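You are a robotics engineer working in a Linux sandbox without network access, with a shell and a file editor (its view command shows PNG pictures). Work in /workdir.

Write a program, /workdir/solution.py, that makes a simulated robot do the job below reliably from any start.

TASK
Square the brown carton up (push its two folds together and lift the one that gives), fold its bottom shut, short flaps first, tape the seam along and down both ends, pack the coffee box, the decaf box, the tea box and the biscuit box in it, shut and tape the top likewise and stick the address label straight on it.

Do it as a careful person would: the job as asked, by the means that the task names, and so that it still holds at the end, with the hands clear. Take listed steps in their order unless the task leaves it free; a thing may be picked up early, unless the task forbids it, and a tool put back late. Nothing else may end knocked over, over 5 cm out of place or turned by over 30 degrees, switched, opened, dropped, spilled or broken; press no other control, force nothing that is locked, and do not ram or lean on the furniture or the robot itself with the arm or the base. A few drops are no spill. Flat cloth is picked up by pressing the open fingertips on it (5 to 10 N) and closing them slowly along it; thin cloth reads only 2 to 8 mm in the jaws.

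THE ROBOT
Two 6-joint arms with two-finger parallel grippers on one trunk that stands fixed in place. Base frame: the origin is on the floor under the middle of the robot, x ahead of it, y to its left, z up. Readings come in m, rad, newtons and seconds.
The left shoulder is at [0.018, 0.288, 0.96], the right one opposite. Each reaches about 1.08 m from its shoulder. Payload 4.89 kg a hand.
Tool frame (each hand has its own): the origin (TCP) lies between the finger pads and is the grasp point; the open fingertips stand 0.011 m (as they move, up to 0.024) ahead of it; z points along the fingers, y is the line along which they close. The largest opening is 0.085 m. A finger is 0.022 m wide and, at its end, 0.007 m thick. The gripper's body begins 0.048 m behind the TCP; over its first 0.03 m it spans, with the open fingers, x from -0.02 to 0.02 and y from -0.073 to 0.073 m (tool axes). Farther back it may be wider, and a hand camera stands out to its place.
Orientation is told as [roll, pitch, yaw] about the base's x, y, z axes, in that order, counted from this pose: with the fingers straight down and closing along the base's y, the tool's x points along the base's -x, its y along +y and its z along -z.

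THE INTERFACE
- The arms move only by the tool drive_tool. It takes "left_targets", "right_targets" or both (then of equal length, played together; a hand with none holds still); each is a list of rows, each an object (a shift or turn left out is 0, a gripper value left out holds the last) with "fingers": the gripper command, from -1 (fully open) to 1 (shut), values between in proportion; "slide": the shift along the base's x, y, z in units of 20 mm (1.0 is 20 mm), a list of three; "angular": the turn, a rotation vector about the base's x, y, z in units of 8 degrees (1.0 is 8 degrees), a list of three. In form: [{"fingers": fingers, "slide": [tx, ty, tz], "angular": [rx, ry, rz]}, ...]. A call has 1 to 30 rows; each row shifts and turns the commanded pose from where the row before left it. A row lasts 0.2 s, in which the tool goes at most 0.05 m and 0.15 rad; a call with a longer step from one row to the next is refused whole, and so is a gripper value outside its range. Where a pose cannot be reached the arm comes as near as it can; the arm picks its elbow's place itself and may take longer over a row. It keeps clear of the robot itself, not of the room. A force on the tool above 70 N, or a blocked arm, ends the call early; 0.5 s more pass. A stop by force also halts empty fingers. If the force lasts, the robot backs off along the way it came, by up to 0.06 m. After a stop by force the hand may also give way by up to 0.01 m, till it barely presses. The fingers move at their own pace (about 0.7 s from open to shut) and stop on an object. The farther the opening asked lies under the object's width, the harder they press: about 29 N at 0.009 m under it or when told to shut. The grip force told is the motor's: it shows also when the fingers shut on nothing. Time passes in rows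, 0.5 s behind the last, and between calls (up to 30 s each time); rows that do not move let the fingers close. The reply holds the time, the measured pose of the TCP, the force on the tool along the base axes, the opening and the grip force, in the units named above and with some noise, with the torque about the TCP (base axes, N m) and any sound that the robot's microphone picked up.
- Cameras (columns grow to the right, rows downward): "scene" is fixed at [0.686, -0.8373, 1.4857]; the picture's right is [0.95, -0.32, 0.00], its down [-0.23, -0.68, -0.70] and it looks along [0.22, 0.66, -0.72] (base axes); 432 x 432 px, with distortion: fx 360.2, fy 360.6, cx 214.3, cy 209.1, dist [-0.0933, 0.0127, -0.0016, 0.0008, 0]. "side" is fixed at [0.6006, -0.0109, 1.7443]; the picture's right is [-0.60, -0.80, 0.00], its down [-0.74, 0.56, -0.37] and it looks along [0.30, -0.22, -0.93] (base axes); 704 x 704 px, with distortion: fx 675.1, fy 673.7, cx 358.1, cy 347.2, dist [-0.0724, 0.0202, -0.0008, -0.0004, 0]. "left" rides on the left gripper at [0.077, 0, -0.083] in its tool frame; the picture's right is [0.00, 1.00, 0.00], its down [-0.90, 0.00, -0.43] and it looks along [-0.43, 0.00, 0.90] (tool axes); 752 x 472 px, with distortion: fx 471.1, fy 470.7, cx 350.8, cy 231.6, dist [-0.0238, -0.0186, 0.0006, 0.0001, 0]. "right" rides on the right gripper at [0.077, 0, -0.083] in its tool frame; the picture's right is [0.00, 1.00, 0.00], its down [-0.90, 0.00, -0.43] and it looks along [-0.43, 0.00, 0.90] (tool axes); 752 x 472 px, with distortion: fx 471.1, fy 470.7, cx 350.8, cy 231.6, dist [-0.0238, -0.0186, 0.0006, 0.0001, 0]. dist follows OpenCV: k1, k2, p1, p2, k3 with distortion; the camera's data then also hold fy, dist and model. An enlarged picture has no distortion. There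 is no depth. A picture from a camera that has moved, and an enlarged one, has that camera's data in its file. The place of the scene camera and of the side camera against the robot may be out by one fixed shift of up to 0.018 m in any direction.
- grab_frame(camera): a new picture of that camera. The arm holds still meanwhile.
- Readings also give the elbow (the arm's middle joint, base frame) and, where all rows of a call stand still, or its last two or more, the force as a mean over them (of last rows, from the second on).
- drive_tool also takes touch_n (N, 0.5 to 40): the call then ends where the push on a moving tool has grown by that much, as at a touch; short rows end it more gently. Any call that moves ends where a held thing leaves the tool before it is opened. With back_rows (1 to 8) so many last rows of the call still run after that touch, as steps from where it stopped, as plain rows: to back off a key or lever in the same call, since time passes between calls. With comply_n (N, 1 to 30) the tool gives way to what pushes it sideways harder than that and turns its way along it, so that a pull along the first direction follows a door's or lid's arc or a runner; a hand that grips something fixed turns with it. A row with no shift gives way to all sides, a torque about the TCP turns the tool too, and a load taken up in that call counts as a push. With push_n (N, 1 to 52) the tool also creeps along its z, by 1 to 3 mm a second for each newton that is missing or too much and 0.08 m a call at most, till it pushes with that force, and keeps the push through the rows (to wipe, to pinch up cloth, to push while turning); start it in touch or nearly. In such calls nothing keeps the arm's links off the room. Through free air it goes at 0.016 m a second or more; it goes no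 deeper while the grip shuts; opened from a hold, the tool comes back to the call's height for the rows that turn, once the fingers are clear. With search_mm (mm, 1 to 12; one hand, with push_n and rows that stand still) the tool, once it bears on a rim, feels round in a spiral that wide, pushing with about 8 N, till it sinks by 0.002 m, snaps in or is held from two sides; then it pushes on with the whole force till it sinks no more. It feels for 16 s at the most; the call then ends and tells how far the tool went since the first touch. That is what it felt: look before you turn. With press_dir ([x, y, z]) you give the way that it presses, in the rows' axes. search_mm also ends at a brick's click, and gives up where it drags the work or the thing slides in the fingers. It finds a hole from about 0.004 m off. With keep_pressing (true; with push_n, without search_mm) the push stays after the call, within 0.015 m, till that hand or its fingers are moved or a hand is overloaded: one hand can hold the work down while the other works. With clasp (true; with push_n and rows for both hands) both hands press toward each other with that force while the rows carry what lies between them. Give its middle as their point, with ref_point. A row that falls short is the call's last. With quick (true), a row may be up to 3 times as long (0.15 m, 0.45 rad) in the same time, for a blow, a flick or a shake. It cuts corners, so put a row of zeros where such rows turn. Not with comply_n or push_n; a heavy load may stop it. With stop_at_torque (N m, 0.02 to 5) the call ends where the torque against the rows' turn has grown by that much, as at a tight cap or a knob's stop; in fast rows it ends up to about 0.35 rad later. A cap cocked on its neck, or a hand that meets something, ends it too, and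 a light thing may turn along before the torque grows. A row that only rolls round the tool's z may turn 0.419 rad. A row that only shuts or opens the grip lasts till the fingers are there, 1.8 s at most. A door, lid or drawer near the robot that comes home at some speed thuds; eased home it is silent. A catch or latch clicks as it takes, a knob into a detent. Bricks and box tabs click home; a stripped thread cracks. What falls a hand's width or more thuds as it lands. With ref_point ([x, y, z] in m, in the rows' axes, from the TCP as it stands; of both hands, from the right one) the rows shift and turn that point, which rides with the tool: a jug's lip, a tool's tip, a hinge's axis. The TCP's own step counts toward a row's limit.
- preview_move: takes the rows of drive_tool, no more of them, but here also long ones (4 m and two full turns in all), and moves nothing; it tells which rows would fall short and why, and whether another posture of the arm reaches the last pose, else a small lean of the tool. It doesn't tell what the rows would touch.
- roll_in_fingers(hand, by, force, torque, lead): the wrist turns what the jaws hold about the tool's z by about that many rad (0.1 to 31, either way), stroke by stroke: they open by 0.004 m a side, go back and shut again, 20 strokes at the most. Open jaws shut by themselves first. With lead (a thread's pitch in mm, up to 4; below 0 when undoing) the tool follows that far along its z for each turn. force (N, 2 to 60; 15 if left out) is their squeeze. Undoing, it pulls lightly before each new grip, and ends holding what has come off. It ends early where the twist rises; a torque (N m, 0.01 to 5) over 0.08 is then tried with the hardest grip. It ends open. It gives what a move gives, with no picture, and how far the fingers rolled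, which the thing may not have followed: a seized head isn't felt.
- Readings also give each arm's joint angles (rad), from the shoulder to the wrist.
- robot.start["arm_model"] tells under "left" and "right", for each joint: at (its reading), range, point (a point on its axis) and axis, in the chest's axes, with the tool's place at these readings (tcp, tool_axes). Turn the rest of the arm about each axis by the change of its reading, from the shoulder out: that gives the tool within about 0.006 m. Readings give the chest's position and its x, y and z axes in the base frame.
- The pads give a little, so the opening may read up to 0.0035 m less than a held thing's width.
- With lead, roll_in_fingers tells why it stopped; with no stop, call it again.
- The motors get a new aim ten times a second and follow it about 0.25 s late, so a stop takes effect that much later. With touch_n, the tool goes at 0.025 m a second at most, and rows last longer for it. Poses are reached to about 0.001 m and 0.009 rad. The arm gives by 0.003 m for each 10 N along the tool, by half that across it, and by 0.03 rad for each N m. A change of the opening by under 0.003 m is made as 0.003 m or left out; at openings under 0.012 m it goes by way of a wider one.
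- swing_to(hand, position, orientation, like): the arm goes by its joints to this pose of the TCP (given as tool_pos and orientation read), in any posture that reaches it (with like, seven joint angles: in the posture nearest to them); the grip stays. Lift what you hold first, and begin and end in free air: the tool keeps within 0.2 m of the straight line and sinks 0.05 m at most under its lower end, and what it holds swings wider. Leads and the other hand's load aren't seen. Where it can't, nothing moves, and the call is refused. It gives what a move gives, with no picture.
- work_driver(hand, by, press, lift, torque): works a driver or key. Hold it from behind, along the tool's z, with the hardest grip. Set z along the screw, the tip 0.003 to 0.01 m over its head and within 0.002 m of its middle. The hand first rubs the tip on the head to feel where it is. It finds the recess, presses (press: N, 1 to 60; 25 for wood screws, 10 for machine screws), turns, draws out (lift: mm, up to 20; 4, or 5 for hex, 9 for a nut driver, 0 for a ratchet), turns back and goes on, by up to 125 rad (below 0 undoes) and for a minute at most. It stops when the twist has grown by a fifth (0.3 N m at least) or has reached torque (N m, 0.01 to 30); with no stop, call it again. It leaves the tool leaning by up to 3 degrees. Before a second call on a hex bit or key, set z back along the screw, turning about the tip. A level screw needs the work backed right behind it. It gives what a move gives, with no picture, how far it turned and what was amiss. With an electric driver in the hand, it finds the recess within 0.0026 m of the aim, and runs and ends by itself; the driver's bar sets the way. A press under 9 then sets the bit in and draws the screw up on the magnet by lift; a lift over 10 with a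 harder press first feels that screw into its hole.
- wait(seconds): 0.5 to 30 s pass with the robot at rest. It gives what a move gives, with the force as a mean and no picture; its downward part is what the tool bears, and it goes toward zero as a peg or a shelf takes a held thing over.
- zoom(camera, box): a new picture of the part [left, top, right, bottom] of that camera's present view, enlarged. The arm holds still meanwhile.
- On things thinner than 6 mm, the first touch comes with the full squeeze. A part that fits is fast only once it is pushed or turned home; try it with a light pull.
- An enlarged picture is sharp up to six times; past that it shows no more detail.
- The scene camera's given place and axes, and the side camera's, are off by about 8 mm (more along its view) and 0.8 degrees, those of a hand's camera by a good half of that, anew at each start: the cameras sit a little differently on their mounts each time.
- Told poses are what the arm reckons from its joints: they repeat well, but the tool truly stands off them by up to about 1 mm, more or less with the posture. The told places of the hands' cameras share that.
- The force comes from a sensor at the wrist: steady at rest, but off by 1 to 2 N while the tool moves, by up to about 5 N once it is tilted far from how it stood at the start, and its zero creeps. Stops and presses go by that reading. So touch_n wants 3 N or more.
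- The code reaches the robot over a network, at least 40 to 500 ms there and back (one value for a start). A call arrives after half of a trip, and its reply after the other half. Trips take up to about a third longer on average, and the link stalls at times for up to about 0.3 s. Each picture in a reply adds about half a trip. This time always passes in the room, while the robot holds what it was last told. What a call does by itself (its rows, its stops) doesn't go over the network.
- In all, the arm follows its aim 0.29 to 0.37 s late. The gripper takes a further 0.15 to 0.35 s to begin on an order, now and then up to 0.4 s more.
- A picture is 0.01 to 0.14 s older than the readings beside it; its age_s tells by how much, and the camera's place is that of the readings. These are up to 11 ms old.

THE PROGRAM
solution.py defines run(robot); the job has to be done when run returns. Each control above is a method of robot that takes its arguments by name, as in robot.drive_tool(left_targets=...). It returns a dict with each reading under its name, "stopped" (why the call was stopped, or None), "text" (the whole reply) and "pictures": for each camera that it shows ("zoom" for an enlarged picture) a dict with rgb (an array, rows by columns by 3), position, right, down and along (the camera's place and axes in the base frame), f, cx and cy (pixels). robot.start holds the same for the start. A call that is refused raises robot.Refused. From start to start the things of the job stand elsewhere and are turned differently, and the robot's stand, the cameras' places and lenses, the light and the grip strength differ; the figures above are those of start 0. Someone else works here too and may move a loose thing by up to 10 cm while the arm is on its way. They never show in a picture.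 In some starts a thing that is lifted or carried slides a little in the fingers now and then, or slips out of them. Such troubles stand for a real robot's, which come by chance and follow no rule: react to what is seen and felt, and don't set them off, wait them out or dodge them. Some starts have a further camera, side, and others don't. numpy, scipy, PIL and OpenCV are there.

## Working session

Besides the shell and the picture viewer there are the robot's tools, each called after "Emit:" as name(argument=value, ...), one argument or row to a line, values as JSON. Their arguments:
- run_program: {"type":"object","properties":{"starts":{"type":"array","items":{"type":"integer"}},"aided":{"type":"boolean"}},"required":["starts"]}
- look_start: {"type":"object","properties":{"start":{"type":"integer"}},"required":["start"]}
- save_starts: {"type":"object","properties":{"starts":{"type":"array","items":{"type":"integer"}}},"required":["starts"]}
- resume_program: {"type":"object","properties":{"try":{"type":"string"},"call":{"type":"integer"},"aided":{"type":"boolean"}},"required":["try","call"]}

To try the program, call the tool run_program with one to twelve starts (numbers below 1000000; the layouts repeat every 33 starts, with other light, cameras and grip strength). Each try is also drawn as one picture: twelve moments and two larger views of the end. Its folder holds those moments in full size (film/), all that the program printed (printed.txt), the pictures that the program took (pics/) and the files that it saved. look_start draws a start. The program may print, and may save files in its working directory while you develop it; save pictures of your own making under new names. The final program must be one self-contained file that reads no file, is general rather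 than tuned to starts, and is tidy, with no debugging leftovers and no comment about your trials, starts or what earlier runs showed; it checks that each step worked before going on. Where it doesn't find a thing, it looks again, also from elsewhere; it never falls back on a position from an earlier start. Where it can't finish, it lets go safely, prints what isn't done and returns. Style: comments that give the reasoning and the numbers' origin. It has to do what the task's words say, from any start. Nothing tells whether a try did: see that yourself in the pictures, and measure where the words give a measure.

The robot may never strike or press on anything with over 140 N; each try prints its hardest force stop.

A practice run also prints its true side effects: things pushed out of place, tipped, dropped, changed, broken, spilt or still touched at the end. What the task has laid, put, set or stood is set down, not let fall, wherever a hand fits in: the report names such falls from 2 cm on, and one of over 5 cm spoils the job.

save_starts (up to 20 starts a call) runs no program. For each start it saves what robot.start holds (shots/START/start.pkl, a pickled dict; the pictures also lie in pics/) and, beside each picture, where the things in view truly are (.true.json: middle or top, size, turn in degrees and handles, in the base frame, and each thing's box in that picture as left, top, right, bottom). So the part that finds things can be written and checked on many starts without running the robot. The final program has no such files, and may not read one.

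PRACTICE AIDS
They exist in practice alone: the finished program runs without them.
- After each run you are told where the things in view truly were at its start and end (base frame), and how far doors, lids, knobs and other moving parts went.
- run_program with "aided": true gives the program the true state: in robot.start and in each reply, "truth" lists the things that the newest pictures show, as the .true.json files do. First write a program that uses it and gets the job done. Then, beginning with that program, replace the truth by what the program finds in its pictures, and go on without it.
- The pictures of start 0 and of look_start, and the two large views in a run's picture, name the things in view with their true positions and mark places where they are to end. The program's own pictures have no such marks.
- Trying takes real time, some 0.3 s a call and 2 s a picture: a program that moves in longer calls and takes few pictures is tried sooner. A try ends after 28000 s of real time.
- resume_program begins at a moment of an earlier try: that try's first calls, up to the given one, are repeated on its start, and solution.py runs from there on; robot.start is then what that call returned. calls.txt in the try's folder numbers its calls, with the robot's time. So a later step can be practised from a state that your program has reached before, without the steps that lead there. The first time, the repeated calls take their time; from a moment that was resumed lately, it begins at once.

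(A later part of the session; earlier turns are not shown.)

```bash
cd /workdir; ls runs/047_start33; cat dev/hook.py; grep -n "" runs/047_start33/log.txt | sed -n 1,140p | cut -c1-220
```

```text
calls.txt
film
film.png
log.txt
pics
printed.txt
solution.py
state_0.pkl
state_1.pkl
state_2.pkl
state_3.pkl
state_4.pkl
state_5.pkl
state_6.pkl
state_7.pkl
truths.pkl


# ================================================================ DEVELOPMENT HOOK
import pickle, base64, traceback, time as _time
np.set_printoptions(precision=3, suppress=True, linewidth=200)
def log(*a):
    with open('log.txt', 'a') as f: f.write(' '.join(map(str, a)) + '\n')
def _mm(v): return '[' + ' '.join(f'{x*1000:.0f}' for x in v) + ']'
def _pl(p): return 'None' if p is None else f'({p.origin[0]:.3f} {p.origin[1]:.3f} {p.yaw:.1f})'
Place.__repr__ = _pl
import sys as _sys, types as _types
_m = _sys.modules['sol'] = _types.ModuleType('sol')
for _c in [v for v in list(globals().values()) if isinstance(v, type) and v.__module__ == __name__]:
    _c.__module__ = 'sol'; setattr(_m, _c.__name__, _c)
class Spy:
    def __init__(s, r, n0):
        s.r, s.n, s.start, s.Refused, s.job, s.truths = r, n0, r.start, r.Refused, None, {}
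        s.truth = {t['name']: t for t in r.start.get('truth', [])}
    def __getattr__(s, name):
        def call(**kw):
            out = getattr(s.r, name)(**kw); s.n += 1
            st = [f for f in traceback.extract_stack()[:-1] if f.name not in ('run', '_send', 'follow', 'go', 'shift', 'call', '<module>', 'snap', 'picture', 'dev_steps', '<listcomp>', 'f', 'work', 'attempt', '<lambda>') and f.filename.endswith('solution.py')]
            where = '>'.join(f.name[:10] for f in st[-2:]) + (f':{st[-1].lineno}' if st else '')
            if out.get('pictures'):
                s.truth = {t['name']: t for t in out.get('truth', [])}
                s.truths[s.n] = dict(truth=s.truth, where=where, job=state(s.job), cam=kw.get('camera'))
                pickle.dump(s.truths, open('truths.pkl', 'wb'))
                log(f'[{s.n}] PIC {kw.get("camera")} {where}')
            elif name == 'drive_tool':
                o = f'[{s.n}] t{out["t"]:.0f} {where}'
                for h in HANDS:
                    if f'{h}_targets' in kw or h in s.job.arms.pressing:
                        p = np.array(out[f'{h}_tool_pos']); aim = s.job.arms.aim[h].p + 0.02 * sum((np.array(r['slide']) for r in kw.get(f'{h}_targets', [])), np.zeros(3))
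                        o += f' {h[0].upper()}{_mm(p)}e{_mm(p - aim)}F[' + ' '.join(f'{x:.0f}' for x in out[f'{h}_wrist_force']) + f']w{out[h + "_gripper_width"]*1000:.1f}'
                        if s.job.arms.load[h] is not None: o += 'T[' + ' '.join(f'{x*100:.0f}' for x in out[f'{h}_ft_torque']) + ']'
                extra = [l[:160 if 'reach' in l else 60].replace('the force on the tool changed by as much as was asked', 'TOUCH') for l in out['text'].split('\n') if not l.startswith(('t:', 'left_', 'right_', 'chest', 'stops so far', 'truth', 'left joints', 'right joints'))]
                extra = ['TOUCH' if 'force on the tool changed' in l else l for l in extra]
                log(o + (' >> ' + '; '.join(extra) if extra else ''))
            return out
        return call
def state(job):
    return pickle.dumps(dict(job={k: v for k, v in vars(job).items() if k not in ('arms', 'eyes') and not callable(v)}, arms={k: v for k, v in vars(job.arms).items() if k not in ('robot', 'reply') and not callable(v)},
                             eyes={k: v for k, v in vars(job.eyes).items() if k not in ('robot',)}))
def angles(T):
    return ' '.join(''.join(w[0] if w != 'back' else 'k' for w in n.split()[2:]) + f"={t['now']:.0f}" for n, t in sorted(T.items()) if 'now' in t)
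def true_place(name, T):
    if name == 'carton':
        c = T.get('brown carton')
        return c and Place((*c['centre'][:2], 0.74), c['yaw'] + 90).shifted(y=-0.075)
    if name == 'gun':
        c = T.get('red tape gun')
        return c and Place((*c['centre'][:2], 0.74), c['yaw']).shifted(-0.0855, -0.017)
    c = T.get('address label' if name == 'label' else name + ' box')
    return c and Place((*c['centre'][:2], 0.74), c['yaw'] + (90 if name == 'label' else 0))
def true_carton(T, guess):
    c = T.get('brown carton')
    if not c: return None
    a = [t['now'] if 'back' not in n else 180 - t['now'] for n, t in T.items() if n.endswith('wall') and 'now' in t]
    a = a[0] if a else 90
    yaw = guess.yaw + wrap(c['yaw'] + 90 - guess.yaw, 180)
    P = Place((*c['centre'][:2], 0.74), yaw); z = c['centre'][2] - 0.74
    if z < 0.01 or z > 0.14: return P.shifted(y=-0.075 * cos(a))
    return P.shifted((1 if z > 0.09 else -1) * (0.075 * sin(a) + 0.0017), -0.075 * cos(a))
def _err(p, t, period=180): return 'None' if p is None else '?' if t is None else 'err %.0f,%.0f,%.1f' % (*(p.origin - t.origin)[:2] * 1000, wrap(p.yaw - t.yaw, period))
_Eyes = Eyes
class LogEyes(_Eyes):
    def picture(s, *a):
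        p = _Eyes.picture(s, *a); p.truth = dict(s.robot.truth); return p
    def _T(s, pics): return {k: v for p in pics for k, v in p.truth.items()}
    def calibrate(s, p):
        n = _Eyes.calibrate(s, p); log('   calibrate', n, {h: (_mm(m[:3]), np.degrees(m[3:]).round(2)) for h, m in s.mounts.items()}); return n
    def bench(s, p):
        b = _Eyes.bench(s, p); log('   bench', b and (b.place, b.low, b.high)); return b
    def find(s, name, pics, area, parts=None):
        p, ag = _Eyes.find(s, name, pics, area, parts); log('   find', name, p, _err(p, true_place(name, s._T(pics))), round(ag, 2), '' if parts is None else _mm(parts[0].max(0) * (2, 2, 1))); return p, ag
    def carton(s, pics, edge, guess, shapes):
        T = s._T(pics); r = _Eyes.carton(s, pics, edge, guess, shapes); t = true_carton(T, guess)
        log('   carton', guess, '->', r and f'{r[0]} {r[1][0]} {np.round(r[1][1:])} {_err(r[0], t)}', np.round(s.last, 2), angles(T)); return r
    def gun_grasp(s, pic, pose):
        r = _Eyes.gun_grasp(s, pic, pose); log('   gun_grasp', r is not None, s.last); return r
    def taped(s, pics, place, top):
        r = _Eyes.taped(s, pics, place, top); log('   taped', r, np.round(s.last, 2)); return r
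    def label(s, pic, guess, parts):
        r = _Eyes.label(s, pic, guess, parts); t = pic.truth.get('address label')
        log('   label', r and (_mm(guess.local(r.origin)), round(r.yaw - guess.yaw, 1)), round(s.last, 2), 'true', t and (_mm(guess.local(t['centre'])), round(wrap(t['yaw'] - guess.yaw, 180), 1))); return r
_print = print
def print(*a):
    _print(*a); tb = _sys.exc_info()[2]
    log('!!!', *a, '>'.join(f'{f.name}:{f.lineno}' for f in traceback.extract_tb(tb)[2:]) if tb else '')
def dev_steps(job, spy, first, last):
    import os
    def wrapped(k, name, step):
        def f():
            if not os.path.exists(f'state_{k}.pkl'):
                log(f'=== step {k} {name} at call {spy.n} cpu {_time.process_time():.0f} real {_time.time() - spy.t0:.0f}'); open(f'state_{k}.pkl', 'wb').write(state(job))
            step()
            if k == last: log(f'=== step {k + 1} END at call {spy.n}'); open(f'state_{k + 1}.pkl', 'wb').write(state(job))
        return name, f
    spy.t0 = _time.time(); steps = [wrapped(k, *st) for k, st in enumerate(job.steps())][first:last + 1]
    job.__class__.steps = lambda s: steps
    job.work(); log(f'=== finished at call {spy.n} real {_time.time() - spy.t0:.0f}')
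def run(robot):
    global Eyes
    Eyes = LogEyes
    spy = Spy(robot, DEV['call']); spy.job = job = Job(spy)
    if DEV['state']:
        st = pickle.loads(base64.b64decode(DEV['state']))
        vars(job).update(st['job']); vars(job.arms).update(st['arms']); vars(job.eyes).update(st['eyes'])
    try:
        if 'experiment' in globals(): experiment(job, spy)
        else: dev_steps(job, spy, DEV['first'], DEV['last'])
    except Exception:
        log(traceback.format_exc()[-900:])
1:=== step 0 find the things at call 0 cpu 0 real 0
2:[1] t5 look>travel:923 L[690 254 1105]e[0 -0 0]F[-0 -0 -1]w85.1
3:[2] PIC left survey>look:947
4:[3] t11 look>travel:923 L[640 -25 1087]e[-0 -0 -1]F[0 0 -1]w85.1
5:[4] PIC left survey>look:947
6:[5] t15 look>travel:923 R[690 -254 1105]e[0 0 0]F[1 1 2]w85.1
7:[6] PIC right survey>look:947
8:[7] t20 travel>rest:928 L[480 420 1150]e[1 0 -0]F[0 -0 -0]w85.1
9:[8] t26 look>travel:923 R[640 25 1088]e[1 0 0]F[0 0 1]w85.1
10:[9] PIC right survey>look:947
11:[10] t31 travel>rest:928 R[481 -419 1150]e[1 1 0]F[1 1 2]w85.1
12:[11] t34 look>travel:923 L[634 150 1214]e[0 -0 -0]F[0 0 0]w85.1
13:[12] PIC left overview>look:947
14:[13] t36 look>travel:923 R[634 -420 1214]e[0 1 0]F[1 1 0]w85.1
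15:[14] PIC right overview>look:947
16:   calibrate 1036 {'left': ('[2 1 11]', array([ 0.33,  0.18, -0.33])), 'right': ('[-1 -1 4]', array([ 0.44, -0.14,  0.01]))}
17:   bench ((0.632 0.000 0.0), array([ 0.   , -0.864, -0.04 ]), array([0.8  , 0.316, 0.   ]))
18:   find gun (0.794 -0.636 357.5) ? 0.93 
19:   find carton (0.870 -0.360 27.8) err -1,-1,0.8 0.95 
20:   find label (1.008 -0.133 -5.8) err 0,1,-0.8 0.72 
21:   find coffee (0.738 -0.087 -81.6) err 1,2,-0.6 0.96 
22:   find decaf (0.923 0.162 29.6) err 1,0,-0.4 0.9 
23:   find tea (0.836 -0.088 -24.1) err 2,1,-0.1 0.79 
24:   find biscuit (0.717 0.051 1.1) err 2,1,-0.9 0.72 
25:[15] t44 survey>travel:923 L[857 21 824]e[0 -0 0]F[-0 0 -0]w0.0
26:[16] t49 survey>feel:337 L[858 21 764]e[1 -0 30]F[-0 0 1]w0.0 >> TOUCH
27:[17] t50 prepare>survey:968 L[857 21 844]e[-0 0 -0]F[-0 0 -0]w0.0
28:=== step 1 square the carton at call 17 cpu 4 real 44
29:[18] t55 take_box>travel:923 L[735 -75 929]e[-0 0 -0]F[0 1 -1]w84.8
30:[19] PIC left move_box>take_box:1085
31:   find coffee (0.736 -0.089 -81.2) err -1,-0,-0.2 0.92 [90 56 42]
32:[20] t57 take_box>travel:923 L[734 -77 825]e[0 1 0]F[-0 0 0]w75.9
33:[21] t60 move_box>take_box:1094 L[734 -77 779]e[-1 1 -0]F[-0 0 0]w75.9
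34:[22] t61 take_box>grip:332 L[734 -77 779]e[-1 1 -0]F[0 0 0]w55.1
35:[23] t63 move_box>take_box:1104 L[734 -77 839]e[-0 0 -1]F[0 0 -1]w55.1T[-2 3 0]
36:[24] t67 park_box>travel:923 L[710 142 830]e[0 0 0]F[0 -0 -1]w55.1T[3 7 0]
37:[25] t71 set_down>feel:337 L[710 142 780]e[0 1 16]F[-1 -0 1]w55.1T[1 -6 1] >> TOUCH
38:[26] t72 set_down>grip:332 L[710 142 780]e[0 0 0]F[0 0 0]w72.9
39:[27] t74 move_box>park_box:1166 L[710 142 845]e[0 0 0]F[-0 0 -1]w72.9
40:[28] t79 travel>rest:928 L[480 419 1150]e[0 -1 -0]F[0 0 0]w72.9
41:[29] t83 take_box>travel:923 R[825 -83 928]e[0 0 0]F[0 0 1]w85.1
42:[30] PIC right move_box>take_box:1085
43:   find tea (0.834 -0.089 -24.2) err 0,-0,-0.2 0.87 [75 52 40]
44:[31] t85 take_box>travel:923 R[824 -84 823]e[0 -0 -0]F[0 -0 1]w71.9
45:[32] t88 move_box>take_box:1094 R[823 -84 778]e[-0 -0 -0]F[1 1 2]w72.3
46:[33] t90 take_box>grip:332 R[824 -84 778]e[1 -0 0]F[1 1 2]w51.2
47:[34] t92 move_box>take_box:1104 R[823 -84 838]e[-0 -0 -0]F[1 0 1]w51.2T[-3 8 -1]
48:[35] t98 park_box>travel:923 R[692 204 828]e[-0 -0 0]F[1 1 0]w51.2T[-16 15 2]
49:[36] t102 set_down>feel:337 R[693 204 779]e[1 -0 16]F[1 0 1]w51.2T[-1 12 3] >> stopped in row 16 (right hand): the force on the tool change
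50:[37] t104 set_down>grip:332 R[693 204 779]e[-0 0 0]F[1 0 1]w68.3
51:[38] t106 move_box>park_box:1166 R[692 204 844]e[-1 0 1]F[0 0 1]w68.3
52:[39] t113 travel>rest:928 R[480 -420 1149]e[-1 -0 -1]F[0 0 1]w68.3
53:[40] t117 take_box>travel:923 L[704 50 927]e[-0 -0 0]F[-0 0 -0]w85.1
54:[41] PIC left move_box>take_box:1085
55:   find biscuit (0.716 0.050 1.8) err 1,-0,-0.2 0.76 [85 48 38]
56:[42] t119 take_box>travel:923 L[703 49 822]e[-0 -0 -1]F[-0 0 0]w68.3
57:[43] t122 move_box>take_box:1094 L[704 49 777]e[-0 -1 0]F[-0 0 0]w68.3
58:[44] t124 take_box>grip:332 L[704 49 777]e[-0 -0 0]F[-0 0 0]w46.9
59:[45] t126 move_box>take_box:1104 L[703 49 837]e[-0 -0 -0]F[-0 0 -1]w46.9T[-3 -3 -2]
60:[46] t129 park_box>travel:923 L[770 231 827]e[-0 0 0]F[0 0 -1]w46.9T[-3 2 0]
61:[47] t133 set_down>feel:337 L[770 231 777]e[-0 0 16]F[-0 0 1]w46.9T[-7 -3 1] >> TOUCH
62:[48] t134 set_down>grip:332 L[770 231 777]e[0 0 0]F[-1 0 0]w64.4
63:[49] t136 move_box>park_box:1166 L[770 232 843]e[0 0 0]F[-0 0 -1]w64.4
64:[50] t140 look>travel:923 L[733 -182 1090]e[0 -0 -0]F[-1 0 -1]w85.1
65:[51] PIC left see_carton>look:947
66:[52] t144 look>travel:923 R[773 -502 1081]e[0 0 0]F[1 1 2]w85.1
67:[53] PIC right see_carton>look:947
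68:   carton (0.870 -0.360 27.8) -> (0.871 -0.360 26.8) flat [90.  0.  0.  0.] err 1,-2,-0.2 0.96 kbf=0 ktf=0 kw=178 fbf=0 ftf=0 lbf=0 ltf=0 lw=2
69:[54] t147 bring_flat>travel:923 L[793 -213 822]e[0 -1 -0]F[-0 1 -0]w0.0
70:[55] t150 bring_flat>travel:923 R[945 -505 823]e[-0 0 0]F[1 -0 0]w0.0
71:[56] t154 bring_flat>feel:337 L[792 -213 774]e[-0 -1 18]F[-1 0 0]w0.0 >> TOUCH
72:[57] t157 bring_flat>feel:337 R[945 -505 778]e[-0 -0 21]F[1 0 3]w0.0 >> stopped in row 15 (right hand): the force on the tool change
73:[58] t158 square>bring_flat:1289 L[793 -213 773]e[0 -0 5]F[-4 1 8]w0.0 R[945 -505 778]e[-0 -0 6]F[-2 -0 10]w0.0
74:[59] t165 square>bring_flat:1290 L[717 -74 773]e[2 -0 5]F[1 -3 8]w0.0 R[821 -390 778]e[2 -1 6]F[4 -3 12]w0.0
75:[60] t167 square>bring_flat:1290 L[695 -43 772]e[2 -1 5]F[1 -3 9]w0.0 R[792 -360 778]e[2 -1 6]F[3 -4 12]w0.0
76:[61] t169 square>bring_flat:1291 L[694 -42 828]e[1 0 0]F[-1 0 -1]w0.0 R[790 -358 832]e[-0 0 -1]F[0 0 1]w0.0
77:[62] t172 look>travel:923 L[648 -59 1081]e[1 0 0]F[-0 0 -1]w84.8
78:[63] PIC left see_carton>look:947
79:[64] t174 look>travel:923 R[647 -344 1081]e[0 0 -0]F[1 1 2]w85.1
80:[65] PIC right see_carton>look:947
81:   carton (0.744 -0.202 17.0) -> (0.748 -0.207 17.5) flat [90.  0.  0.  0.] err -0,-1,0.5 0.98 kbf=0 ktf=0 kw=178 fbf=0 ftf=0 lbf=0 ltf=0 lw=2
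82:[66] t177 open_up>travel:923 L[687 -10 832]e[0 -0 0]F[-1 0 0]w50.2
83:[67] t180 open_up>travel:923 R[811 -406 832]e[0 0 -0]F[-0 1 1]w50.5
84:[68] t185 open_up>feel:337 L[686 -10 762]e[0 0 20]F[-1 0 1]w50.2 >> TOUCH
85:[69] t190 open_up>feel:337 R[811 -406 763]e[0 0 20]F[1 1 2]w50.5 >> stopped in row 21 (right hand): the force on the tool change
86:[70] t191 square>open_up:1325 L[686 -10 762]e[0 0 0]F[-1 0 0]w50.2
87:[71] t194 open_up>feel:337 R[806 -390 768]e[5 -17 1]F[1 -0 0]w50.5 >> TOUCH
88:[72] t195 square>open_up:1331 R[806 -388 768]e[1 -2 0]F[2 -5 2]w50.5
89:[73] t196 square>open_up:1332 R[805 -387 779]e[1 -3 -0]F[3 -7 0]w50.5
90:[74] t198 square>open_up:1333 L[687 -9 762]e[-1 6 0]F[-9 20 5]w50.5 R[805 -388 781]e[2 -8 2]F[6 -18 2]w50.5
91:[75] t200 square>open_up:1334 L[686 -9 762]e[0 2 0]F[-3 7 2]w50.2 R[805 -388 784]e[1 -3 -0]F[4 -7 0]w50.5
92:[76] t206 square>open_up:1341 L[682 2 764]e[-0 0 1]F[-2 1 -2]w50.2 R[756 -229 912]e[1 -0 6]F[0 0 16]w52.1
93:[77] t210 square>open_up:1345 L[638 144 973]e[0 -0 -0]F[-1 0 -2]w50.2 R[756 -229 912]e[1 -0 6]F[0 1 16]w52.1
94:[78] t214 square>open_up:1347 R[747 -199 905]e[-33 108 9]F[-0 1 2]w50.2 >> stopped in row 13 (right hand): the held thing left the tool
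95:[79] t216 square>open_up:1347 R[781 -308 897]e[1 -1 1]F[1 0 4]w50.2
96:[80] t217 square>open_up:1349 R[789 -336 935]e[-0 -0 -1]F[0 1 0]w50.2
97:[81] t221 look>travel:923 L[636 -19 1133]e[-1 1 1]F[-1 0 -1]w84.8
98:[82] PIC left see_carton>look:947
99:[83] t224 look>travel:923 R[637 -305 1132]e[0 -1 -1]F[0 0 2]w84.8
100:[84] PIC right see_carton>look:947
101:   carton (0.734 -0.162 17.5) -> (0.733 -0.161 17.5) tube [60.  0.  0.  0.] err -0,0,0.5 0.96 kbf=0 ktf=0 kw=120 fbf=0 ftf=0 lbf=0 ltf=0 lw=60 rbf=-0 rtf=-0 rw=60
102:[85] t231 clasp>travel:923 L[666 9 837]e[-0 1 0]F[-1 -1 -3]w0.0
103:[86] t236 clasp>travel:923 R[775 -338 836]e[-0 -0 -0]F[0 3 2]w0.0
104:[87] t237 clasp>drive:1387 L[674 -15 817]e[-0 1 0]F[-1 -1 -3]w0.0 R[768 -314 815]e[0 -1 -1]F[1 2 1]w0.0
105:[88] t240 clasp>drive:1387 L[680 -35 845]e[-2 4 -1]F[-4 8 -4]w0.0 R[762 -294 846]e[1 -4 -0]F[4 -7 1]w0.0
106:[89] t246 clasp>drive:1387 L[690 2 899]e[-1 4 1]F[-5 10 -2]w0.0 R[770 -258 898]e[2 -4 -0]F[2 -9 0]w0.0
107:[90] t250 clasp>drive:1387 L[674 50 898]e[-1 0 0]F[-2 1 -2]w0.0 R[784 -306 898]e[1 0 0]F[-1 1 -0]w0.0
108:[91] t253 look>travel:923 L[624 13 1179]e[-1 0 1]F[-0 0 -1]w85.1
109:[92] PIC left see_carton>look:947
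110:[93] t256 look>travel:923 R[626 -272 1177]e[1 -0 -0]F[1 0 1]w84.8
111:[94] PIC right see_carton>look:947
112:   carton (0.722 -0.130 17.0) -> (0.721 -0.130 17.2) inverted [79.  0.  0.  0.] err 1,1,0.2 0.87 kbf=-0 ktf=0 kw=100 fbf=0 ftf=1 lbf=0 ltf=0 lw=80 rbf=1 rtf=-0 rw=80
113:=== step 2 shut and tape the bottom at call 94 cpu 10 real 270
114:[95] t258 look>travel:923 L[623 12 1179]e[-2 0 1]F[-0 0 -1]w85.1
115:[96] PIC left see_carton>look:947
116:[97] t259 look>travel:923 R[625 -273 1178]e[1 -0 0]F[1 0 1]w84.8
117:[98] PIC right see_carton>look:947
118:   carton (0.721 -0.130 17.2) -> (0.721 -0.131 17.8) inverted [78.  0.  0.  0.] err 1,0,0.8 0.86 kbf=-0 kw=100 fbf=0 lbf=0 ltf=0 lw=80 rbf=1 rtf=-0 rw=80
119:[99] t262 fold_short>travel:923 L[670 26 992]e[-1 0 1]F[-1 1 -1]w39.9
120:[100] t265 fold_short>travel:923 R[772 -287 990]e[1 -0 -1]F[0 2 1]w39.9
121:[101] t272 fold>fold_short:1433 L[700 -69 908]e[-2 -1 3]F[-1 -1 2]w40.3 R[742 -192 907]e[1 0 2]F[0 1 4]w40.3
122:[102] t274 fold>fold_short:1433 L[702 -74 944]e[-1 -0 1]F[-1 0 -0]w39.9 R[740 -188 943]e[1 -0 0]F[0 1 1]w39.9
123:[103] t276 fold>fold_short:1435 L[690 -39 942]e[-1 -0 2]F[-2 -0 -0]w40.3 R[740 -188 943]e[1 -0 0]F[1 1 1]w40.3
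124:[104] t278 fold>fold_short:1437 L[690 -38 942]e[-1 -0 1]F[-2 0 -0]w40.3 R[748 -211 1034]e[1 -0 -0]F[0 -0 0]w39.9
125:[105] t285 fold_short>travel:923 L[690 -38 942]e[-1 -0 1]F[-2 -0 -0]w40.3 R[758 -180 1073]e[1 0 0]F[0 -0 1]w85.1
126:[106] t292 fold_short>travel:923 L[691 -38 942]e[-1 -0 1]F[-2 0 -0]w40.3 R[769 -144 1076]e[1 0 -0]F[0 1 1]w85.1
127:[107] t294 fold_short>travel:923 L[691 -38 942]e[-1 -0 1]F[-2 -0 -0]w40.3 R[770 -141 1028]e[1 0 0]F[1 1 1]w85.1
128:[108] t298 fold>fold_short:1448 L[690 -38 942]e[-1 0 1]F[-2 0 -2]w39.9 R[763 -118 926]e[2 -1 1]F[1 -1 5]w85.1
129:[109] t299 fold>fold_short:1451 L[677 4 995]e[-1 -0 1]F[-2 0 -2]w39.9 R[763 -118 925]e[2 -0 1]F[1 -1 4]w85.1
130:[110] t305 fold_long_>travel:923 L[624 -89 1040]e[5 6 -4]F[-0 -0 -1]w0.0 R[763 -118 925]e[2 -0 1]F[1 0 4]w85.1 >> left hand out of reach, approached as far as the arm can: row 24 (row 24: the arm would meet the other
131:[111] t306 travel>_press_aga:364 R[763 -118 925]e[2 -0 1]F[1 0 3]w85.1
132:[112] t307 fold_long_>travel:923 L[618 -95 1045]e[-0 0 1]F[-0 -0 -1]w0.0 R[763 -118 925]e[2 -0 1]F[1 0 4]w85.1
133:[113] t310 fold_long_>feel:337 L[618 -95 1015]e[-0 -0 17]F[-1 -1 1]w0.0 R[763 -118 926]e[2 -0 1]F[1 0 3]w85.1 >> TOUCH
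134:[114] t311 feel>_press_aga:364 R[762 -118 926]e[1 -0 1]F[2 1 5]w85.1
135:[115] t318 fold>fold_long_:1470 L[675 -77 950]e[1 1 3]F[1 1 4]w0.0 R[761 -118 926]e[-0 -0 1]F[-0 -0 4]w85.1
136:[116] t319 fold>fold_long_:1470 L[674 -78 943]e[1 0 2]F[2 -1 4]w0.0 R[761 -118 926]e[-0 -0 1]F[-0 -0 3]w85.1
137:[117] t321 seal>fold:1488 L[674 -78 943]e[0 1 2]F[0 -1 5]w0.0 R[761 -118 1034]e[0 0 -0]F[1 0 0]w85.1
138:[118] t324 seal>fold:1489 L[645 -86 1043]e[-0 0 -1]F[-0 -0 -1]w0.0
139:[119] t330 fold_long_>travel:923 R[797 -132 1043]e[0 -0 -1]F[-1 0 1]w0.0
140:[120] t333 fold_long_>travel:923 R[805 -136 1046]e[0 -0 -0]F[1 0 1]w0.0
```

```bash
cd /workdir; awk '/=== step 5/,/=== step 6/' runs/047_start33/log.txt | cut -c1-220
```

```text
=== step 5 pack the boxes at call 206 cpu 13 real 686
[207] t552 look>travel:923 L[626 10 1122]e[-1 -1 1]F[-1 0 -1]w85.1
[208] PIC left see_carton>look:947
[209] t553 look>travel:923 R[627 -274 1121]e[1 -0 1]F[0 1 0]w85.1
[210] PIC right see_carton>look:947
   carton (0.724 -0.131 17.9) -> (0.723 -0.131 18.0) upright [90.  0.  0.  0.] err 1,-1,0.0 0.94 ktf=1 kw=91 ftf=-0 lbf=90 ltf=0 lw=89 rbf=90 rtf=-0 rw=89
[211] t558 travel>rest:928 L[479 420 1151]e[-1 -0 1]F[0 -0 0]w85.1
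[212] t563 take_box>travel:923 R[734 141 931]e[-0 -0 1]F[1 0 1]w85.1
[213] PIC right pack>take_box:1085
   find coffee (0.722 0.143 -0.2) err -0,2,-0.2 0.89 [90 56 42]
[214] t565 take_box>travel:923 R[734 143 826]e[0 -0 2]F[-0 1 2]w76.6
[215] t568 pack>take_box:1094 R[734 143 781]e[0 -0 1]F[-0 0 3]w76.6
[216] t570 take_box>grip:332 R[734 143 781]e[0 -0 1]F[-0 0 3]w55.1
[217] t572 pack>take_box:1104 R[734 143 841]e[0 -0 1]F[0 0 1]w55.1T[-7 2 1]
[218] t577 pack>travel:923 R[712 -96 987]e[0 -0 2]F[-0 -0 0]w55.1T[8 -3 4]
[219] t584 carry_out>pack:1241 R[712 -96 838]e[1 -0 2]F[0 1 1]w55.1T[-9 4 4]
[220] t585 carry_out>pack:1241 R[712 -96 818]e[1 -0 2]F[0 0 1]w55.1T[-2 5 3]
[221] t588 set_down>feel:337 R[711 -96 788]e[0 -1 18]F[0 -0 3]w55.1T[4 5 4] >> stopped in row 11 (right hand): the force on the tool change
[222] t589 set_down>grip:332 R[711 -96 788]e[0 0 0]F[0 0 2]w68.6
[223] t592 carry_out>pack:1246 R[712 -95 970]e[0 0 0]F[0 -0 1]w68.6
[224] t596 travel>rest:928 R[480 -420 1150]e[-0 0 -0]F[0 1 2]w68.6
[225] t601 take_box>travel:923 L[911 157 930]e[-0 0 1]F[0 -0 -0]w85.1
[226] PIC left pack>take_box:1085
   find decaf (0.922 0.162 29.6) err 0,0,-0.4 0.87 [90 56 42]
[227] t603 take_box>travel:923 L[912 156 825]e[-0 0 0]F[-0 0 0]w76.6
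[228] t606 pack>take_box:1094 L[911 156 780]e[-0 0 0]F[-0 -0 1]w76.6
[229] t608 take_box>grip:332 L[912 156 780]e[-0 0 1]F[0 -0 2]w55.1
[230] t610 pack>take_box:1104 L[911 156 840]e[-0 0 -0]F[-0 0 -1]w55.1T[-2 2 -2]
[231] t616 pack>travel:923 L[732 -166 985]e[-1 0 0]F[-0 0 -0]w55.1T[1 0 -1]
[232] t623 carry_out>pack:1241 L[734 -168 836]e[-0 -0 -0]F[0 -0 -0]w55.1T[5 2 1]
[233] t624 carry_out>pack:1241 L[734 -168 817]e[-0 -0 0]F[-0 -0 -1]w55.1T[6 -1 0]
[234] t627 set_down>feel:337 L[734 -168 788]e[-1 -0 17]F[0 -0 1]w55.1T[0 4 0] >> TOUCH
[235] t628 set_down>grip:332 L[734 -168 788]e[0 0 0]F[-0 -0 0]w68.6
[236] t631 carry_out>pack:1246 L[734 -167 970]e[0 -1 -0]F[-1 -0 -1]w68.6
[237] t638 travel>rest:928 L[481 420 1149]e[1 -1 -1]F[0 -0 0]w68.6
[238] t644 take_box>travel:923 R[691 204 928]e[-0 1 0]F[-0 1 2]w85.1
[239] PIC right pack>take_box:1085
   find tea (0.693 0.217 -89.6) err 1,2,0.4 0.89 [75 52 40]
[240] t646 take_box>travel:923 R[693 204 824]e[-0 -1 0]F[0 0 2]w64.4
[241] t648 pack>take_box:1094 R[693 204 779]e[-0 -0 0]F[-0 1 2]w64.4
[242] t650 take_box>grip:332 R[693 204 779]e[-0 -0 0]F[-0 0 2]w48.5
[243] t652 pack>take_box:1104 R[693 204 838]e[-0 -1 0]F[-0 0 2]w48.5T[-3 -2 1]
[244] t656 pack>travel:923 R[711 -96 984]e[0 -0 -0]F[0 1 2]w48.5T[-7 3 2]
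[245] t662 carry_out>pack:1241 R[712 -96 857]e[0 -0 -0]F[-0 -0 2]w48.5T[4 -6 3]
[246] t665 set_down>feel:337 R[712 -96 811]e[0 -0 -0]F[-1 0 2]w48.5T[-5 -8 3]
[247] t666 pack>set_down:1113 R[712 -96 811]e[0 -0 39]F[-1 0 4]w48.5T[-1 -9 2] >> TOUCH
[248] t668 set_down>grip:332 R[712 -96 811]e[0 -0 0]F[-0 0 3]w64.4
[249] t670 carry_out>pack:1246 R[711 -96 969]e[-0 -0 -0]F[-0 0 2]w64.4
[250] t674 take_box>travel:923 L[770 231 927]e[-0 -0 -0]F[-1 0 0]w85.1
[251] PIC left pack>take_box:1085
   find biscuit (0.782 0.231 0.4) err 0,0,0.4 0.8 [85 48 38]
[252] t676 take_box>travel:923 L[771 231 822]e[0 0 -1]F[0 0 0]w68.3
[253] t679 pack>take_box:1094 L[770 231 776]e[-0 -0 -1]F[-0 -0 1]w68.3
[254] t681 take_box>grip:332 L[770 231 777]e[-0 -0 -0]F[-0 -0 1]w46.9
[255] t683 pack>take_box:1104 L[770 231 837]e[-0 -0 -0]F[0 0 -1]w46.9T[-2 2 -3]
[256] t688 travel>rest:928 R[480 -420 1150]e[-0 0 -0]F[-0 0 2]w64.4
[257] t694 pack>travel:923 L[733 -166 982]e[0 1 -0]F[-0 -0 -1]w46.9T[2 0 0]
[258] t700 carry_out>pack:1241 L[735 -168 855]e[-0 -0 -1]F[-0 0 -0]w46.9T[-2 -3 0]
[259] t702 set_down>feel:337 L[735 -168 826]e[-0 -0 16]F[0 0 1]w46.9T[2 0 2] >> TOUCH
[260] t704 set_down>grip:332 L[735 -168 826]e[0 0 0]F[0 -0 0]w60.4
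[261] t706 carry_out>pack:1246 L[734 -167 968]e[0 -0 0]F[-0 -0 -0]w60.4
=== step 6 shut and tape the top at call 261 cpu 17 real 841
```

```bash
cd /workdir; awk '/=== step 2/,/!!!/' runs/047_start62/log.txt | tail -62 | cut -c1-260 | head -150 | awk '{print} /!!!/{exit}' | tail -5; grep -n '!!!' runs/047_start62/log.txt | cut -c1-400 | head -3; n=$(grep -n '!!!' runs/047_start62/log.txt | head -1 | cut -d: -f1); sed -n "$((n-48)),$((n+12))p" runs/047_start62/log.txt | cut -c1-250
```

```text
[181] t502 drive>_press_aga:364 L[821 43 939]e[1 1 10]F[-4 -1 22]w0.0
[182] t503 lay_tape>drive:1594 L[821 43 939]e[1 1 10]F[-4 -1 22]w0.0 R[700 144 1079]e[22 -71 82]F[-5 -6 0]w22.0T[35 56 71] >> right hand out of reach, approached as far as the arm can: row 1 (row 1: the arm would meet the other arm; short by 0.007 m and 0.035 
[183] t504 drive>_press_aga:364 L[821 43 939]e[1 1 10]F[-4 -1 22]w0.0
[184] t505 lay_tape>drive:1594 L[821 43 939]e[1 1 10]F[-4 -1 22]w0.0 R[700 144 1079]e[22 -71 82]F[-5 -6 -0]w22.0T[35 53 69] >> right hand out of reach, approached as far as the arm can: row 1 (row 1: the arm would meet the other arm; short by 0.007 m and 0.035
!!! Could not shut and tape the bottom: right hand out of reach, approached as far as the arm can: row 1 (row 1: the arm would meet the other arm; short by 0.007 m and 0.035 rad). <lambda>:1767>seal:1656>lay_tape:1630>drive:1594>follow:319
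209:!!! Could not shut and tape the bottom: right hand out of reach, approached as far as the arm can: row 1 (row 1: the arm would meet the other arm; short by 0.007 m and 0.035 rad). <lambda>:1767>seal:1656>lay_tape:1630>drive:1594>follow:319
282:!!! Could not shut and tape the bottom: right hand out of reach, approached as far as the arm can: row 1 (row 1: the arm would meet the other arm; short by 0.004 m and 0.017 rad). <lambda>:1767>seal:1656>lay_tape:1630>drive:1594>follow:319
355:!!! Could not shut and tape the bottom: right hand out of reach, approached as far as the arm can: row 1 (row 1: the arm would meet the other arm; short by 0.005 m and 0.035 rad). <lambda>:1767>seal:1656>lay_tape:1630>drive:1594>follow:319
[139] t414 look>travel:923 R[880 -677 987]e[-0 -1 0]F[0 0 0]w85.1
[140] PIC right take_gun>look:947
   find gun (0.886 -0.700 18.0) err 2,0,0.0 0.94 
[141] t417 take_gun>travel:923 R[931 -686 833]e[1 -1 1]F[-1 -1 1]w50.4
[142] t421 seal>take_gun:1543 R[931 -686 773]e[0 -1 0]F[-1 -1 1]w50.4
[143] t422 take_gun>grip:332 R[931 -686 773]e[0 -1 0]F[-1 0 2]w22.0
[144] t428 seal>take_gun:1547 R[940 -636 985]e[1 -0 -0]F[-4 -5 -1]w22.0T[21 50 44]
[145] t433 lay_tape>travel:923 R[819 -224 1054]e[1 -0 -0]F[-5 -6 0]w22.0T[-7 74 69]
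[146] t436 look>travel:923 L[767 -66 1150]e[-0 -1 1]F[-3 1 -1]w84.8 R[818 -225 1055]e[-0 -1 0]F[-5 -6 0]w22.0T[-6 73 57]
[147] PIC left see_gun>look:947
   gun_grasp True (array([ 3.375, -1.625, 15.375]), 0.7570420503616333)
[148] t438 hold_seam>travel:923 L[742 25 1016]e[0 0 -1]F[-2 0 -0]w64.1 R[819 -224 1055]e[0 -0 0]F[-5 -6 0]w22.0T[-6 73 60]
[149] t442 lay_tape>hold_seam:1502 L[742 24 940]e[1 -0 4]F[-2 -0 8]w66.8 R[819 -224 1055]e[0 -0 1]F[-5 -6 0]w22.0T[-7 77 62]
[150] t444 hold_seam>bear:348 L[742 25 938]e[0 -0 8]F[-1 1 13]w65.5 R[818 -224 1055]e[-0 -0 1]F[-5 -6 0]w22.0T[-7 76 64]
[151] t446 hold_seam>bear:348 L[742 24 937]e[1 -0 11]F[-3 1 21]w67.7 R[818 -224 1055]e[-0 -0 1]F[-5 -6 0]w22.0T[-8 78 58]
[152] t448 lay_tape>drive:1594 L[742 24 937]e[1 -0 11]F[-3 1 20]w67.7 R[809 -191 1052]e[-1 -0 1]F[-4 -5 -0]w22.0T[19 44 55]
[153] t450 press>bear:348 L[742 25 936]e[0 0 11]F[-4 2 20]w67.7 R[802 -171 1052]e[-0 -1 1]F[-3 -9 0]w22.0T[-31 29 59]
[154] t452 press>bear:348 L[742 25 936]e[1 0 11]F[-4 3 20]w68.0 R[802 -169 1052]e[0 -2 1]F[-4 -9 0]w22.0T[-46 31 51] >> heard: rip
[155] t454 press>bear:348 L[742 25 936]e[1 1 11]F[-4 3 20]w68.0 R[801 -167 1052]e[-0 -2 1]F[-3 -10 -0]w22.3T[-56 22 52]
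[156] t455 press>bear:348 L[742 26 936]e[1 1 11]F[-4 4 20]w68.0 R[801 -166 1052]e[0 -2 1]F[-3 -11 1]w22.3T[-58 22 39]
[157] t458 lay_tape>drive:1594 L[743 24 937]e[1 -1 11]F[-2 -2 20]w67.1 R[783 -111 1105]e[-1 -0 2]F[-5 -6 3]w22.0T[2 42 68] >> heard: rip, rip
[158] t459 press>bear:348 L[742 24 937]e[1 -1 11]F[-1 -2 20]w67.1 R[781 -105 1104]e[-0 -1 3]F[-4 -6 6]w22.0T[-8 37 69]
[159] t461 press>bear:348 L[742 24 937]e[1 -1 11]F[-2 -2 20]w67.1 R[780 -105 1104]e[-1 -0 4]F[-4 -6 8]w22.0T[-17 29 70]
[160] t463 lay_tape>drive:1594 L[742 24 937]e[1 -1 11]F[-2 -2 20]w67.1 R[766 -63 1104]e[-1 -1 3]F[-4 -6 8]w22.0T[-31 37 67] >> heard: rip
[161] t465 seal>lay_tape:1621 L[741 24 964]e[-1 -0 -2]F[-1 0 -1]w63.5 R[767 -62 1104]e[-0 -0 3]F[-5 -6 3]w22.0T[10 49 63] >> stopped in row 4 (left hand): the held thing left the tool; 
[162] t466 lay_tape>_press_aga:364 R[767 -63 1104]e[-1 -0 3]F[-4 -6 9]w22.0T[-24 36 64]
[163] t467 seal>lay_tape:1621 L[742 25 965]e[0 -0 -0]F[-2 -0 -1]w63.5 R[767 -63 1104]e[-1 -0 3]F[-4 -6 9]w22.0T[-22 35 66]
[164] t473 lay_tape>travel:923 L[821 42 979]e[0 0 -0]F[-4 -0 -1]w0.0 R[767 -62 1104]e[-1 -0 3]F[-5 -5 8]w22.0T[-23 38 57]
[165] t476 lay_tape>bear:348 L[821 43 939]e[-0 0 9]F[-5 -0 18]w0.0 R[767 -63 1104]e[-1 -0 3]F[-5 -6 8]w22.0T[-21 24 62]
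[166] t478 lay_tape>bear:348 L[821 43 939]e[0 1 10]F[-5 -1 22]w0.0 R[767 -62 1104]e[-1 -0 3]F[-4 -5 7]w22.0T[-21 24 62]
[167] t479 lay_tape>drive:1594 L[821 43 939]e[0 1 10]F[-5 -1 22]w0.0 R[767 -62 1104]e[-1 -0 3]F[-4 -5 7]w22.0T[-20 21 63]
[168] t480 press>bear:348 L[821 43 939]e[0 1 10]F[-5 -1 22]w0.0 R[767 -62 1104]e[-1 -0 3]F[-4 -6 7]w22.0T[-21 26 63]
[169] t484 lay_tape>drive:1594 L[821 43 939]e[0 1 10]F[-4 -1 22]w0.0 R[743 13 1103]e[0 -1 3]F[-4 -6 7]w22.0T[-26 35 67] >> heard: rip, rip
[170] t485 press>bear:348 L[821 43 939]e[0 1 10]F[-4 -1 22]w0.0 R[743 13 1103]e[0 -1 3]F[-5 -6 7]w22.0T[-26 30 66]
[171] t487 press>bear:348 L[821 43 939]e[0 1 10]F[-4 -1 21]w0.0 R[743 13 1103]e[0 -1 3]F[-5 -6 8]w22.0T[-25 26 68]
[172] t490 lay_tape>drive:1594 L[821 43 939]e[0 1 10]F[-4 -1 21]w0.0 R[717 89 1102]e[-1 -1 2]F[-4 -6 9]w22.0T[-39 30 66] >> heard: rip, rip
[173] t491 press>bear:348 L[821 43 939]e[0 1 10]F[-4 -1 22]w0.0 R[717 89 1102]e[-1 -1 2]F[-4 -7 9]w22.0T[-39 32 72]
[174] t494 lay_tape>drive:1594 L[821 43 939]e[1 1 10]F[-4 -1 22]w0.0 R[700 144 1079]e[22 -71 82]F[-5 -6 -0]w22.0T[35 54 73] >> right hand out of reach, approached as far as the arm can: row 10 (row 10: the arm would meet the other arm; short by 0.007
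[175] t495 drive>_press_aga:364 L[821 43 939]e[1 1 10]F[-4 -1 22]w0.0
[176] t496 lay_tape>drive:1594 L[821 43 939]e[1 1 10]F[-4 -1 22]w0.0 R[700 144 1079]e[22 -71 82]F[-5 -6 0]w22.0T[34 57 74] >> right hand out of reach, approached as far as the arm can: row 1 (row 1: the arm would meet the other arm; short by 0.007 m 
[177] t497 drive>_press_aga:364 L[821 43 939]e[1 1 10]F[-4 -1 22]w0.0
[178] t498 lay_tape>drive:1594 L[821 43 939]e[1 1 10]F[-4 -1 22]w0.0 R[700 144 1079]e[22 -71 82]F[-5 -6 -0]w22.0T[34 54 70] >> right hand out of reach, approached as far as the arm can: row 1 (row 1: the arm would meet the other arm; short by 0.007 m
[179] t500 drive>_press_aga:364 L[821 43 939]e[1 1 10]F[-4 -1 22]w0.0
[180] t501 lay_tape>drive:1594 L[821 43 939]e[1 1 10]F[-4 -1 22]w0.0 R[700 144 1079]e[22 -71 82]F[-5 -6 0]w22.0T[35 57 72] >> right hand out of reach, approached as far as the arm can: row 1 (row 1: the arm would meet the other arm; short by 0.007 m 
[181] t502 drive>_press_aga:364 L[821 43 939]e[1 1 10]F[-4 -1 22]w0.0
[182] t503 lay_tape>drive:1594 L[821 43 939]e[1 1 10]F[-4 -1 22]w0.0 R[700 144 1079]e[22 -71 82]F[-5 -6 0]w22.0T[35 56 71] >> right hand out of reach, approached as far as the arm can: row 1 (row 1: the arm would meet the other arm; short by 0.007 m 
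[183] t504 drive>_press_aga:364 L[821 43 939]e[1 1 10]F[-4 -1 22]w0.0
[184] t505 lay_tape>drive:1594 L[821 43 939]e[1 1 10]F[-4 -1 22]w0.0 R[700 144 1079]e[22 -71 82]F[-5 -6 -0]w22.0T[35 53 69] >> right hand out of reach, approached as far as the arm can: row 1 (row 1: the arm would meet the other arm; short by 0.007 m
!!! Could not shut and tape the bottom: right hand out of reach, approached as far as the arm can: row 1 (row 1: the arm would meet the other arm; short by 0.007 m and 0.035 rad). <lambda>:1767>seal:1656>lay_tape:1630>drive:1594>follow:319
[185] t508 recover>let_go:1780 L[828 64 1091]e[0 0 -0]F[-4 0 -1]w0.0
[186] t511 recover>let_go:1780 R[701 144 1229]e[1 0 -0]F[-6 -5 -1]w22.0T[33 37 63] >> heard: snap
[187] t518 put_gun_ba>travel:923 R[845 -209 1079]e[0 -0 -1]F[-4 -4 -1]w22.0T[39 33 45]
[188] t525 put_gun_ba>travel:923 R[901 -630 983]e[0 0 -1]F[-4 -5 -1]w22.0T[27 39 36]
[189] t527 put_gun_ba>travel:923 R[938 -636 984]e[0 0 -1]F[-4 -4 -0]w22.0T[22 51 40]
[190] t532 let_go>put_gun_ba:1554 R[930 -687 781]e[0 -0 -2]F[-1 -0 -3]w22.0T[-13 12 1]
[191] t534 set_down>feel:337 R[930 -688 773]e[1 -0 16]F[-0 -2 -0]w22.0T[19 -10 -4] >> stopped in row 10 (right hand): the force on the tool change
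[192] t536 set_down>grip:332 R[929 -688 773]e[-1 0 0]F[-1 -1 1]w50.0
[193] t538 let_go>put_gun_ba:1558 R[929 -687 842]e[-1 0 -1]F[-1 -0 1]w50.0
[194] t545 let_go>rest:928 L[508 404 1156]e[0 0 -0]F[0 -0 -1]w0.0
[195] t546 let_go>rest:928 L[479 420 1150]e[-1 0 -0]F[0 -1 -1]w0.0
[196] t551 let_go>rest:928 R[479 -420 1149]e[-1 0 -1]F[0 0 -0]w49.7
```

```bash
cd /workdir; cat dev/fake.py; cat dev/build.py; cat dev/e_turn.py
```

```text
"""Kinematics-only stand-in: runs the whole job on the 33 layouts, checks reach and arm gaps."""
import sys,glob,pickle,traceback,time; sys.path.insert(0,'/workdir/dev')
import common
src=''.join(open(f).read() for f in sorted(glob.glob('/workdir/src/[a-d]_*.py')))
exec(compile(src,'src','exec'))
LAY=pickle.load(open('/workdir/dev/lay2.pkl','rb'))
import os
NOISE=float(os.environ.get('NOISE',0)); TILT=float(os.environ.get('TILT',0))
class FakeEyes:
    def __init__(s,robot): s.job=None; s.height=0.74
    def picture(s,*a): return None
    def bench(s,p): return Block(Place((s.L['edge']+s.rng.uniform(-1.5,0.5)*NOISE,0,0.74),0),(0,s.L['right'],-0.04),(0.8,s.L['left'],0))
    def find(s,name,p,area,parts=None):
        if area.high[0]<0.5: return Place((*area.place.origin[:2],0.74),area.place.yaw or (s.L[name][2] if name in('gun','label') else 0)),0.9
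        l=s.L['flat' if name=='carton' else name]; return Place((*(np.array(l[:2])+s.rng.uniform(-1,1,2)*NOISE),0.74),l[2]),0.9
    def carton(s,p,edge,guess,shapes):
        if len(shapes)==5: return guess,shapes[s.job.state]
        return guess,shapes[0]
    def gun_grasp(s,p,pose): return Pose(GUN_GRIP,rot(Y,-TILT)@DOWN,0.0)
    def label(s,p,guess,parts): return guess
    def __getattr__(s,n): return lambda *a,**k: True
class FakeArms(Arms):
    def __init__(s,robot):
        super().__init__(robot); s.worst={}; s.stage=''; s.calls=0; s.rows=0; s.w={}
    def pose(s,h): return s.aim[h] if hasattr(s,'aim') else super().pose(h)
    def force(s,h): return np.zeros(3)
    def opening(s,h):
        if not hasattr(s,'aim'): return OPEN
        w=s.aim[h].w
        return 0.022 if w==0 else w+0.003
    def note(s,k,v):
        if v<dict(slack=0.003,joint=-0.01,arms=0.035).get(k,0.003):
            st=[f for f in traceback.extract_stack() if f.filename=='src' and f.name not in('follow','go','travel','shift','both','drive','above','look','press','dab')][-1]
            k=k+'@'+st.name[:12]
            if v<s.worst.get(k,(9,))[0]: s.worst[k]=(v,st.lineno)
    def _send(s,batch,touch):
        s.heard.add('rip'); s.calls+=1; s.rows+=len(batch)
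        for row in batch:
            s.aim.update(row); B={h:arm_balls(h,s.aim[h],s.load[h]) for h in HANDS}
            for h in row:
                k=posture(h,row[h]); s.note('slack',k.slack); s.note('joint',min((k.q-JOINT_LOW).min(),(JOINT_HIGH-k.q).min()))
                if s.job.bench:
                    n=len(hand_balls(row[h].w))+(0 if s.load[h] is None else len(s.load[h]))
                    s.note('arm-obst',min(b.gap(B[h][:-n]) for b in s.job.obstacles()))
                    o=[centred_block(s.job.label,0.1,0.11,LABEL_HEIGHT)]+(gun_blocks(s.job.gun)[1:] if s.job.gun else [])
                    s.note('hand-fixed',min(b.gap(B[h][-n:]) for b in o))
            if s.job.carried and s.job.carried.name=='gun' and s.aim[RIGHT].p[2]>0.85: s.level=max(getattr(s,'level',0),-s.aim[RIGHT].R[2,2])
            s.note('arms',ball_gap(B[LEFT],B[RIGHT]))
    def feel(s,hand,expected,way,within=0.012,force=4):
        s.go(hand,moved(expected,-way*within),step=0.02); s.go(hand,expected); return 0.0
    def bear(s,hand,pose,way,force,zero,give=GIVE,tries=5):
        s.go(hand,moved(pose,-way*force*GIVE*0.7)); s.pressing[hand]=s.aim[hand]; return 0.0
class Rb: pass
Eyes=FakeEyes; Arms=FakeArms
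def one(i):
    r=Rb(); r.start=common.load(i); t=time.time()
    job=Job(r); job.eyes.L=LAY[i]; job.arms.job=job; moves=[]
    for f in ('move_box','drag_box','slide_aside'):
        def wrapf(f,g=getattr(job,f)): return lambda *a:(moves.append(f[0]+(a[0][0] if a else '')),g(*a))[1]
        setattr(job,f,wrapf(f))
    msg='ok'; job.eyes.job=job; job.eyes.rng=np.random.default_rng(i+int(os.environ.get('SEED',0))); job.state=0
    def after(f,st):
        g=getattr(job,f)
        def h(*a):
            r=g(*a); job.state=st(a); return r
        setattr(job,f,h)
    after('fold_long_flap',lambda a:3); after('lay_tape',lambda a:4); after('tip_over',lambda a:0)
    ru=job.gun_way
    def rolled(*a):
        r=ru(*a); g='g%.0f'%wrap(np.degrees(np.arctan2(-r[11].R[1,0],-r[11].R[0,0]))-a[0].yaw) if len(r)>12 else 'gLEVEL'
        if g not in moves: moves.append(g)
        return r
    job.gun_way=rolled
    job.search_box=lambda name,p:Box(Place((*p[:2],0.74),job.boxes[name].place.yaw),BOXES[name])
    try:
        for name,step in job.steps(): step()
    except Trouble as e: msg=f'{name}: {e} '+'>'.join(f.name for f in traceback.extract_tb(e.__traceback__)[1:])
    OK={'arms@fold_short_f':0.008,'arms@fold_long_fl':-0.012,'arms@fold':0.018,'hand-fixed@take_gun':-0.004,'hand-fixed@grip':-0.004,'arms@stick_label':0.028,'arms@lay_tape':0.008}
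    w={k:v for k,v in job.arms.worst.items() if v[0]<OK.get(k,9)}
    return f"{i} e={LAY[i]['edge']:.2f} y0={job.spot.origin[1] if job.spot else 0:.2f} {','.join(moves)} lv={getattr(job.arms,'level',0):.2f} n={job.arms.calls} {time.time()-t:.0f}s "+' '.join(f"{k}:{v[1]}={v[0]*1000:.0f}" for k,v in w.items())+' | '+msg
if __name__=='__main__':
    from multiprocessing import Pool
    ids=[int(a) for a in sys.argv[1:]] or range(33)
    with Pool(2) as p:
        for o in p.imap(one,ids): print(o,flush=True)
"""build.py final | dev [--eyes] [--from RUN STEP] [--last K] [--exp file]"""
import sys,glob,re,base64,pickle,py_compile
a=sys.argv[1:]
src=''.join(open(f).read() for f in sorted(glob.glob('/workdir/src/[a-z]_*.py')))
if a[0]=='dev':
    D=dict(truth='--eyes' not in a,call=0,state='',first=0,last=int(a[a.index('--last')+1]) if '--last' in a else 99)
    if '--from' in a:
        r,k=a[a.index('--from')+1:][:2]; d=glob.glob(f'/workdir/runs/{r}*')[0]
        D['call']=int(re.search(rf'=== step {k} .* at call (\d+)',open(d+'/log.txt').read()).group(1)); D['first']=int(k)
        D['state']=base64.b64encode(open(f'{d}/state_{k}.pkl','rb').read()).decode()
        print('resume',d,'call',D['call'])
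    if '--pic' in a:
        r,k=a[a.index('--pic')+1:][:2]; d=glob.glob(f'/workdir/runs/{r}*')[0]; T=pickle.load(open(d+'/truths.pkl','rb'))
        D['call']=int(k); D['state']=base64.b64encode(T[int(k)]['job']).decode(); D['first']=int(a[a.index('--first')+1]) if '--first' in a else 0
        print('resume',d,'call',k)
    L=pickle.load(open('/workdir/dev/lay2.pkl','rb')); L={i:dict(edge=float(l['edge']),left=float(l['left']),right=float(l['right']),flat=[float(x) for x in l['flat']]) for i,l in L.items()}
    src+=open('/workdir/dev/hook.py').read()+f'\nDEV={D!r}\nLAYOUTS={L!r}\n'
    if '--exp' in a: src+=open(a[a.index('--exp')+1]).read()
open('/workdir/solution.py','w').write(src); py_compile.compile('/workdir/solution.py',doraise=True)

def experiment(job, spy):
    arms = job.arms; orig = arms.follow
    def shot():
        spy.zoom(camera='scene', box=[40, 130, 260, 350]); T = spy.truth; c = T.get('brown carton')
        log('   T', c and (np.round(c['centre'], 3), {k: v for k, v in c.items() if k in ('yaw', 'tilt', 'pitch', 'roll')}), angles(T))
    def follow(paths, **k):
        if len(paths) == 2 and len(paths[LEFT]) == 24:
            shot()
            for a, b in ((0, 5), (5, 10), (10, 15), (15, 20), (20, 24)):
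                orig({h: p[a:b] for h, p in paths.items()}, **k); shot()
            return False
        return orig(paths, **k)
    arms.follow = follow
    job.see_carton(Shape("tube", shear=62), Shape("inverted", shear=80)); job.clasp(job.spot, 90); shot()
```

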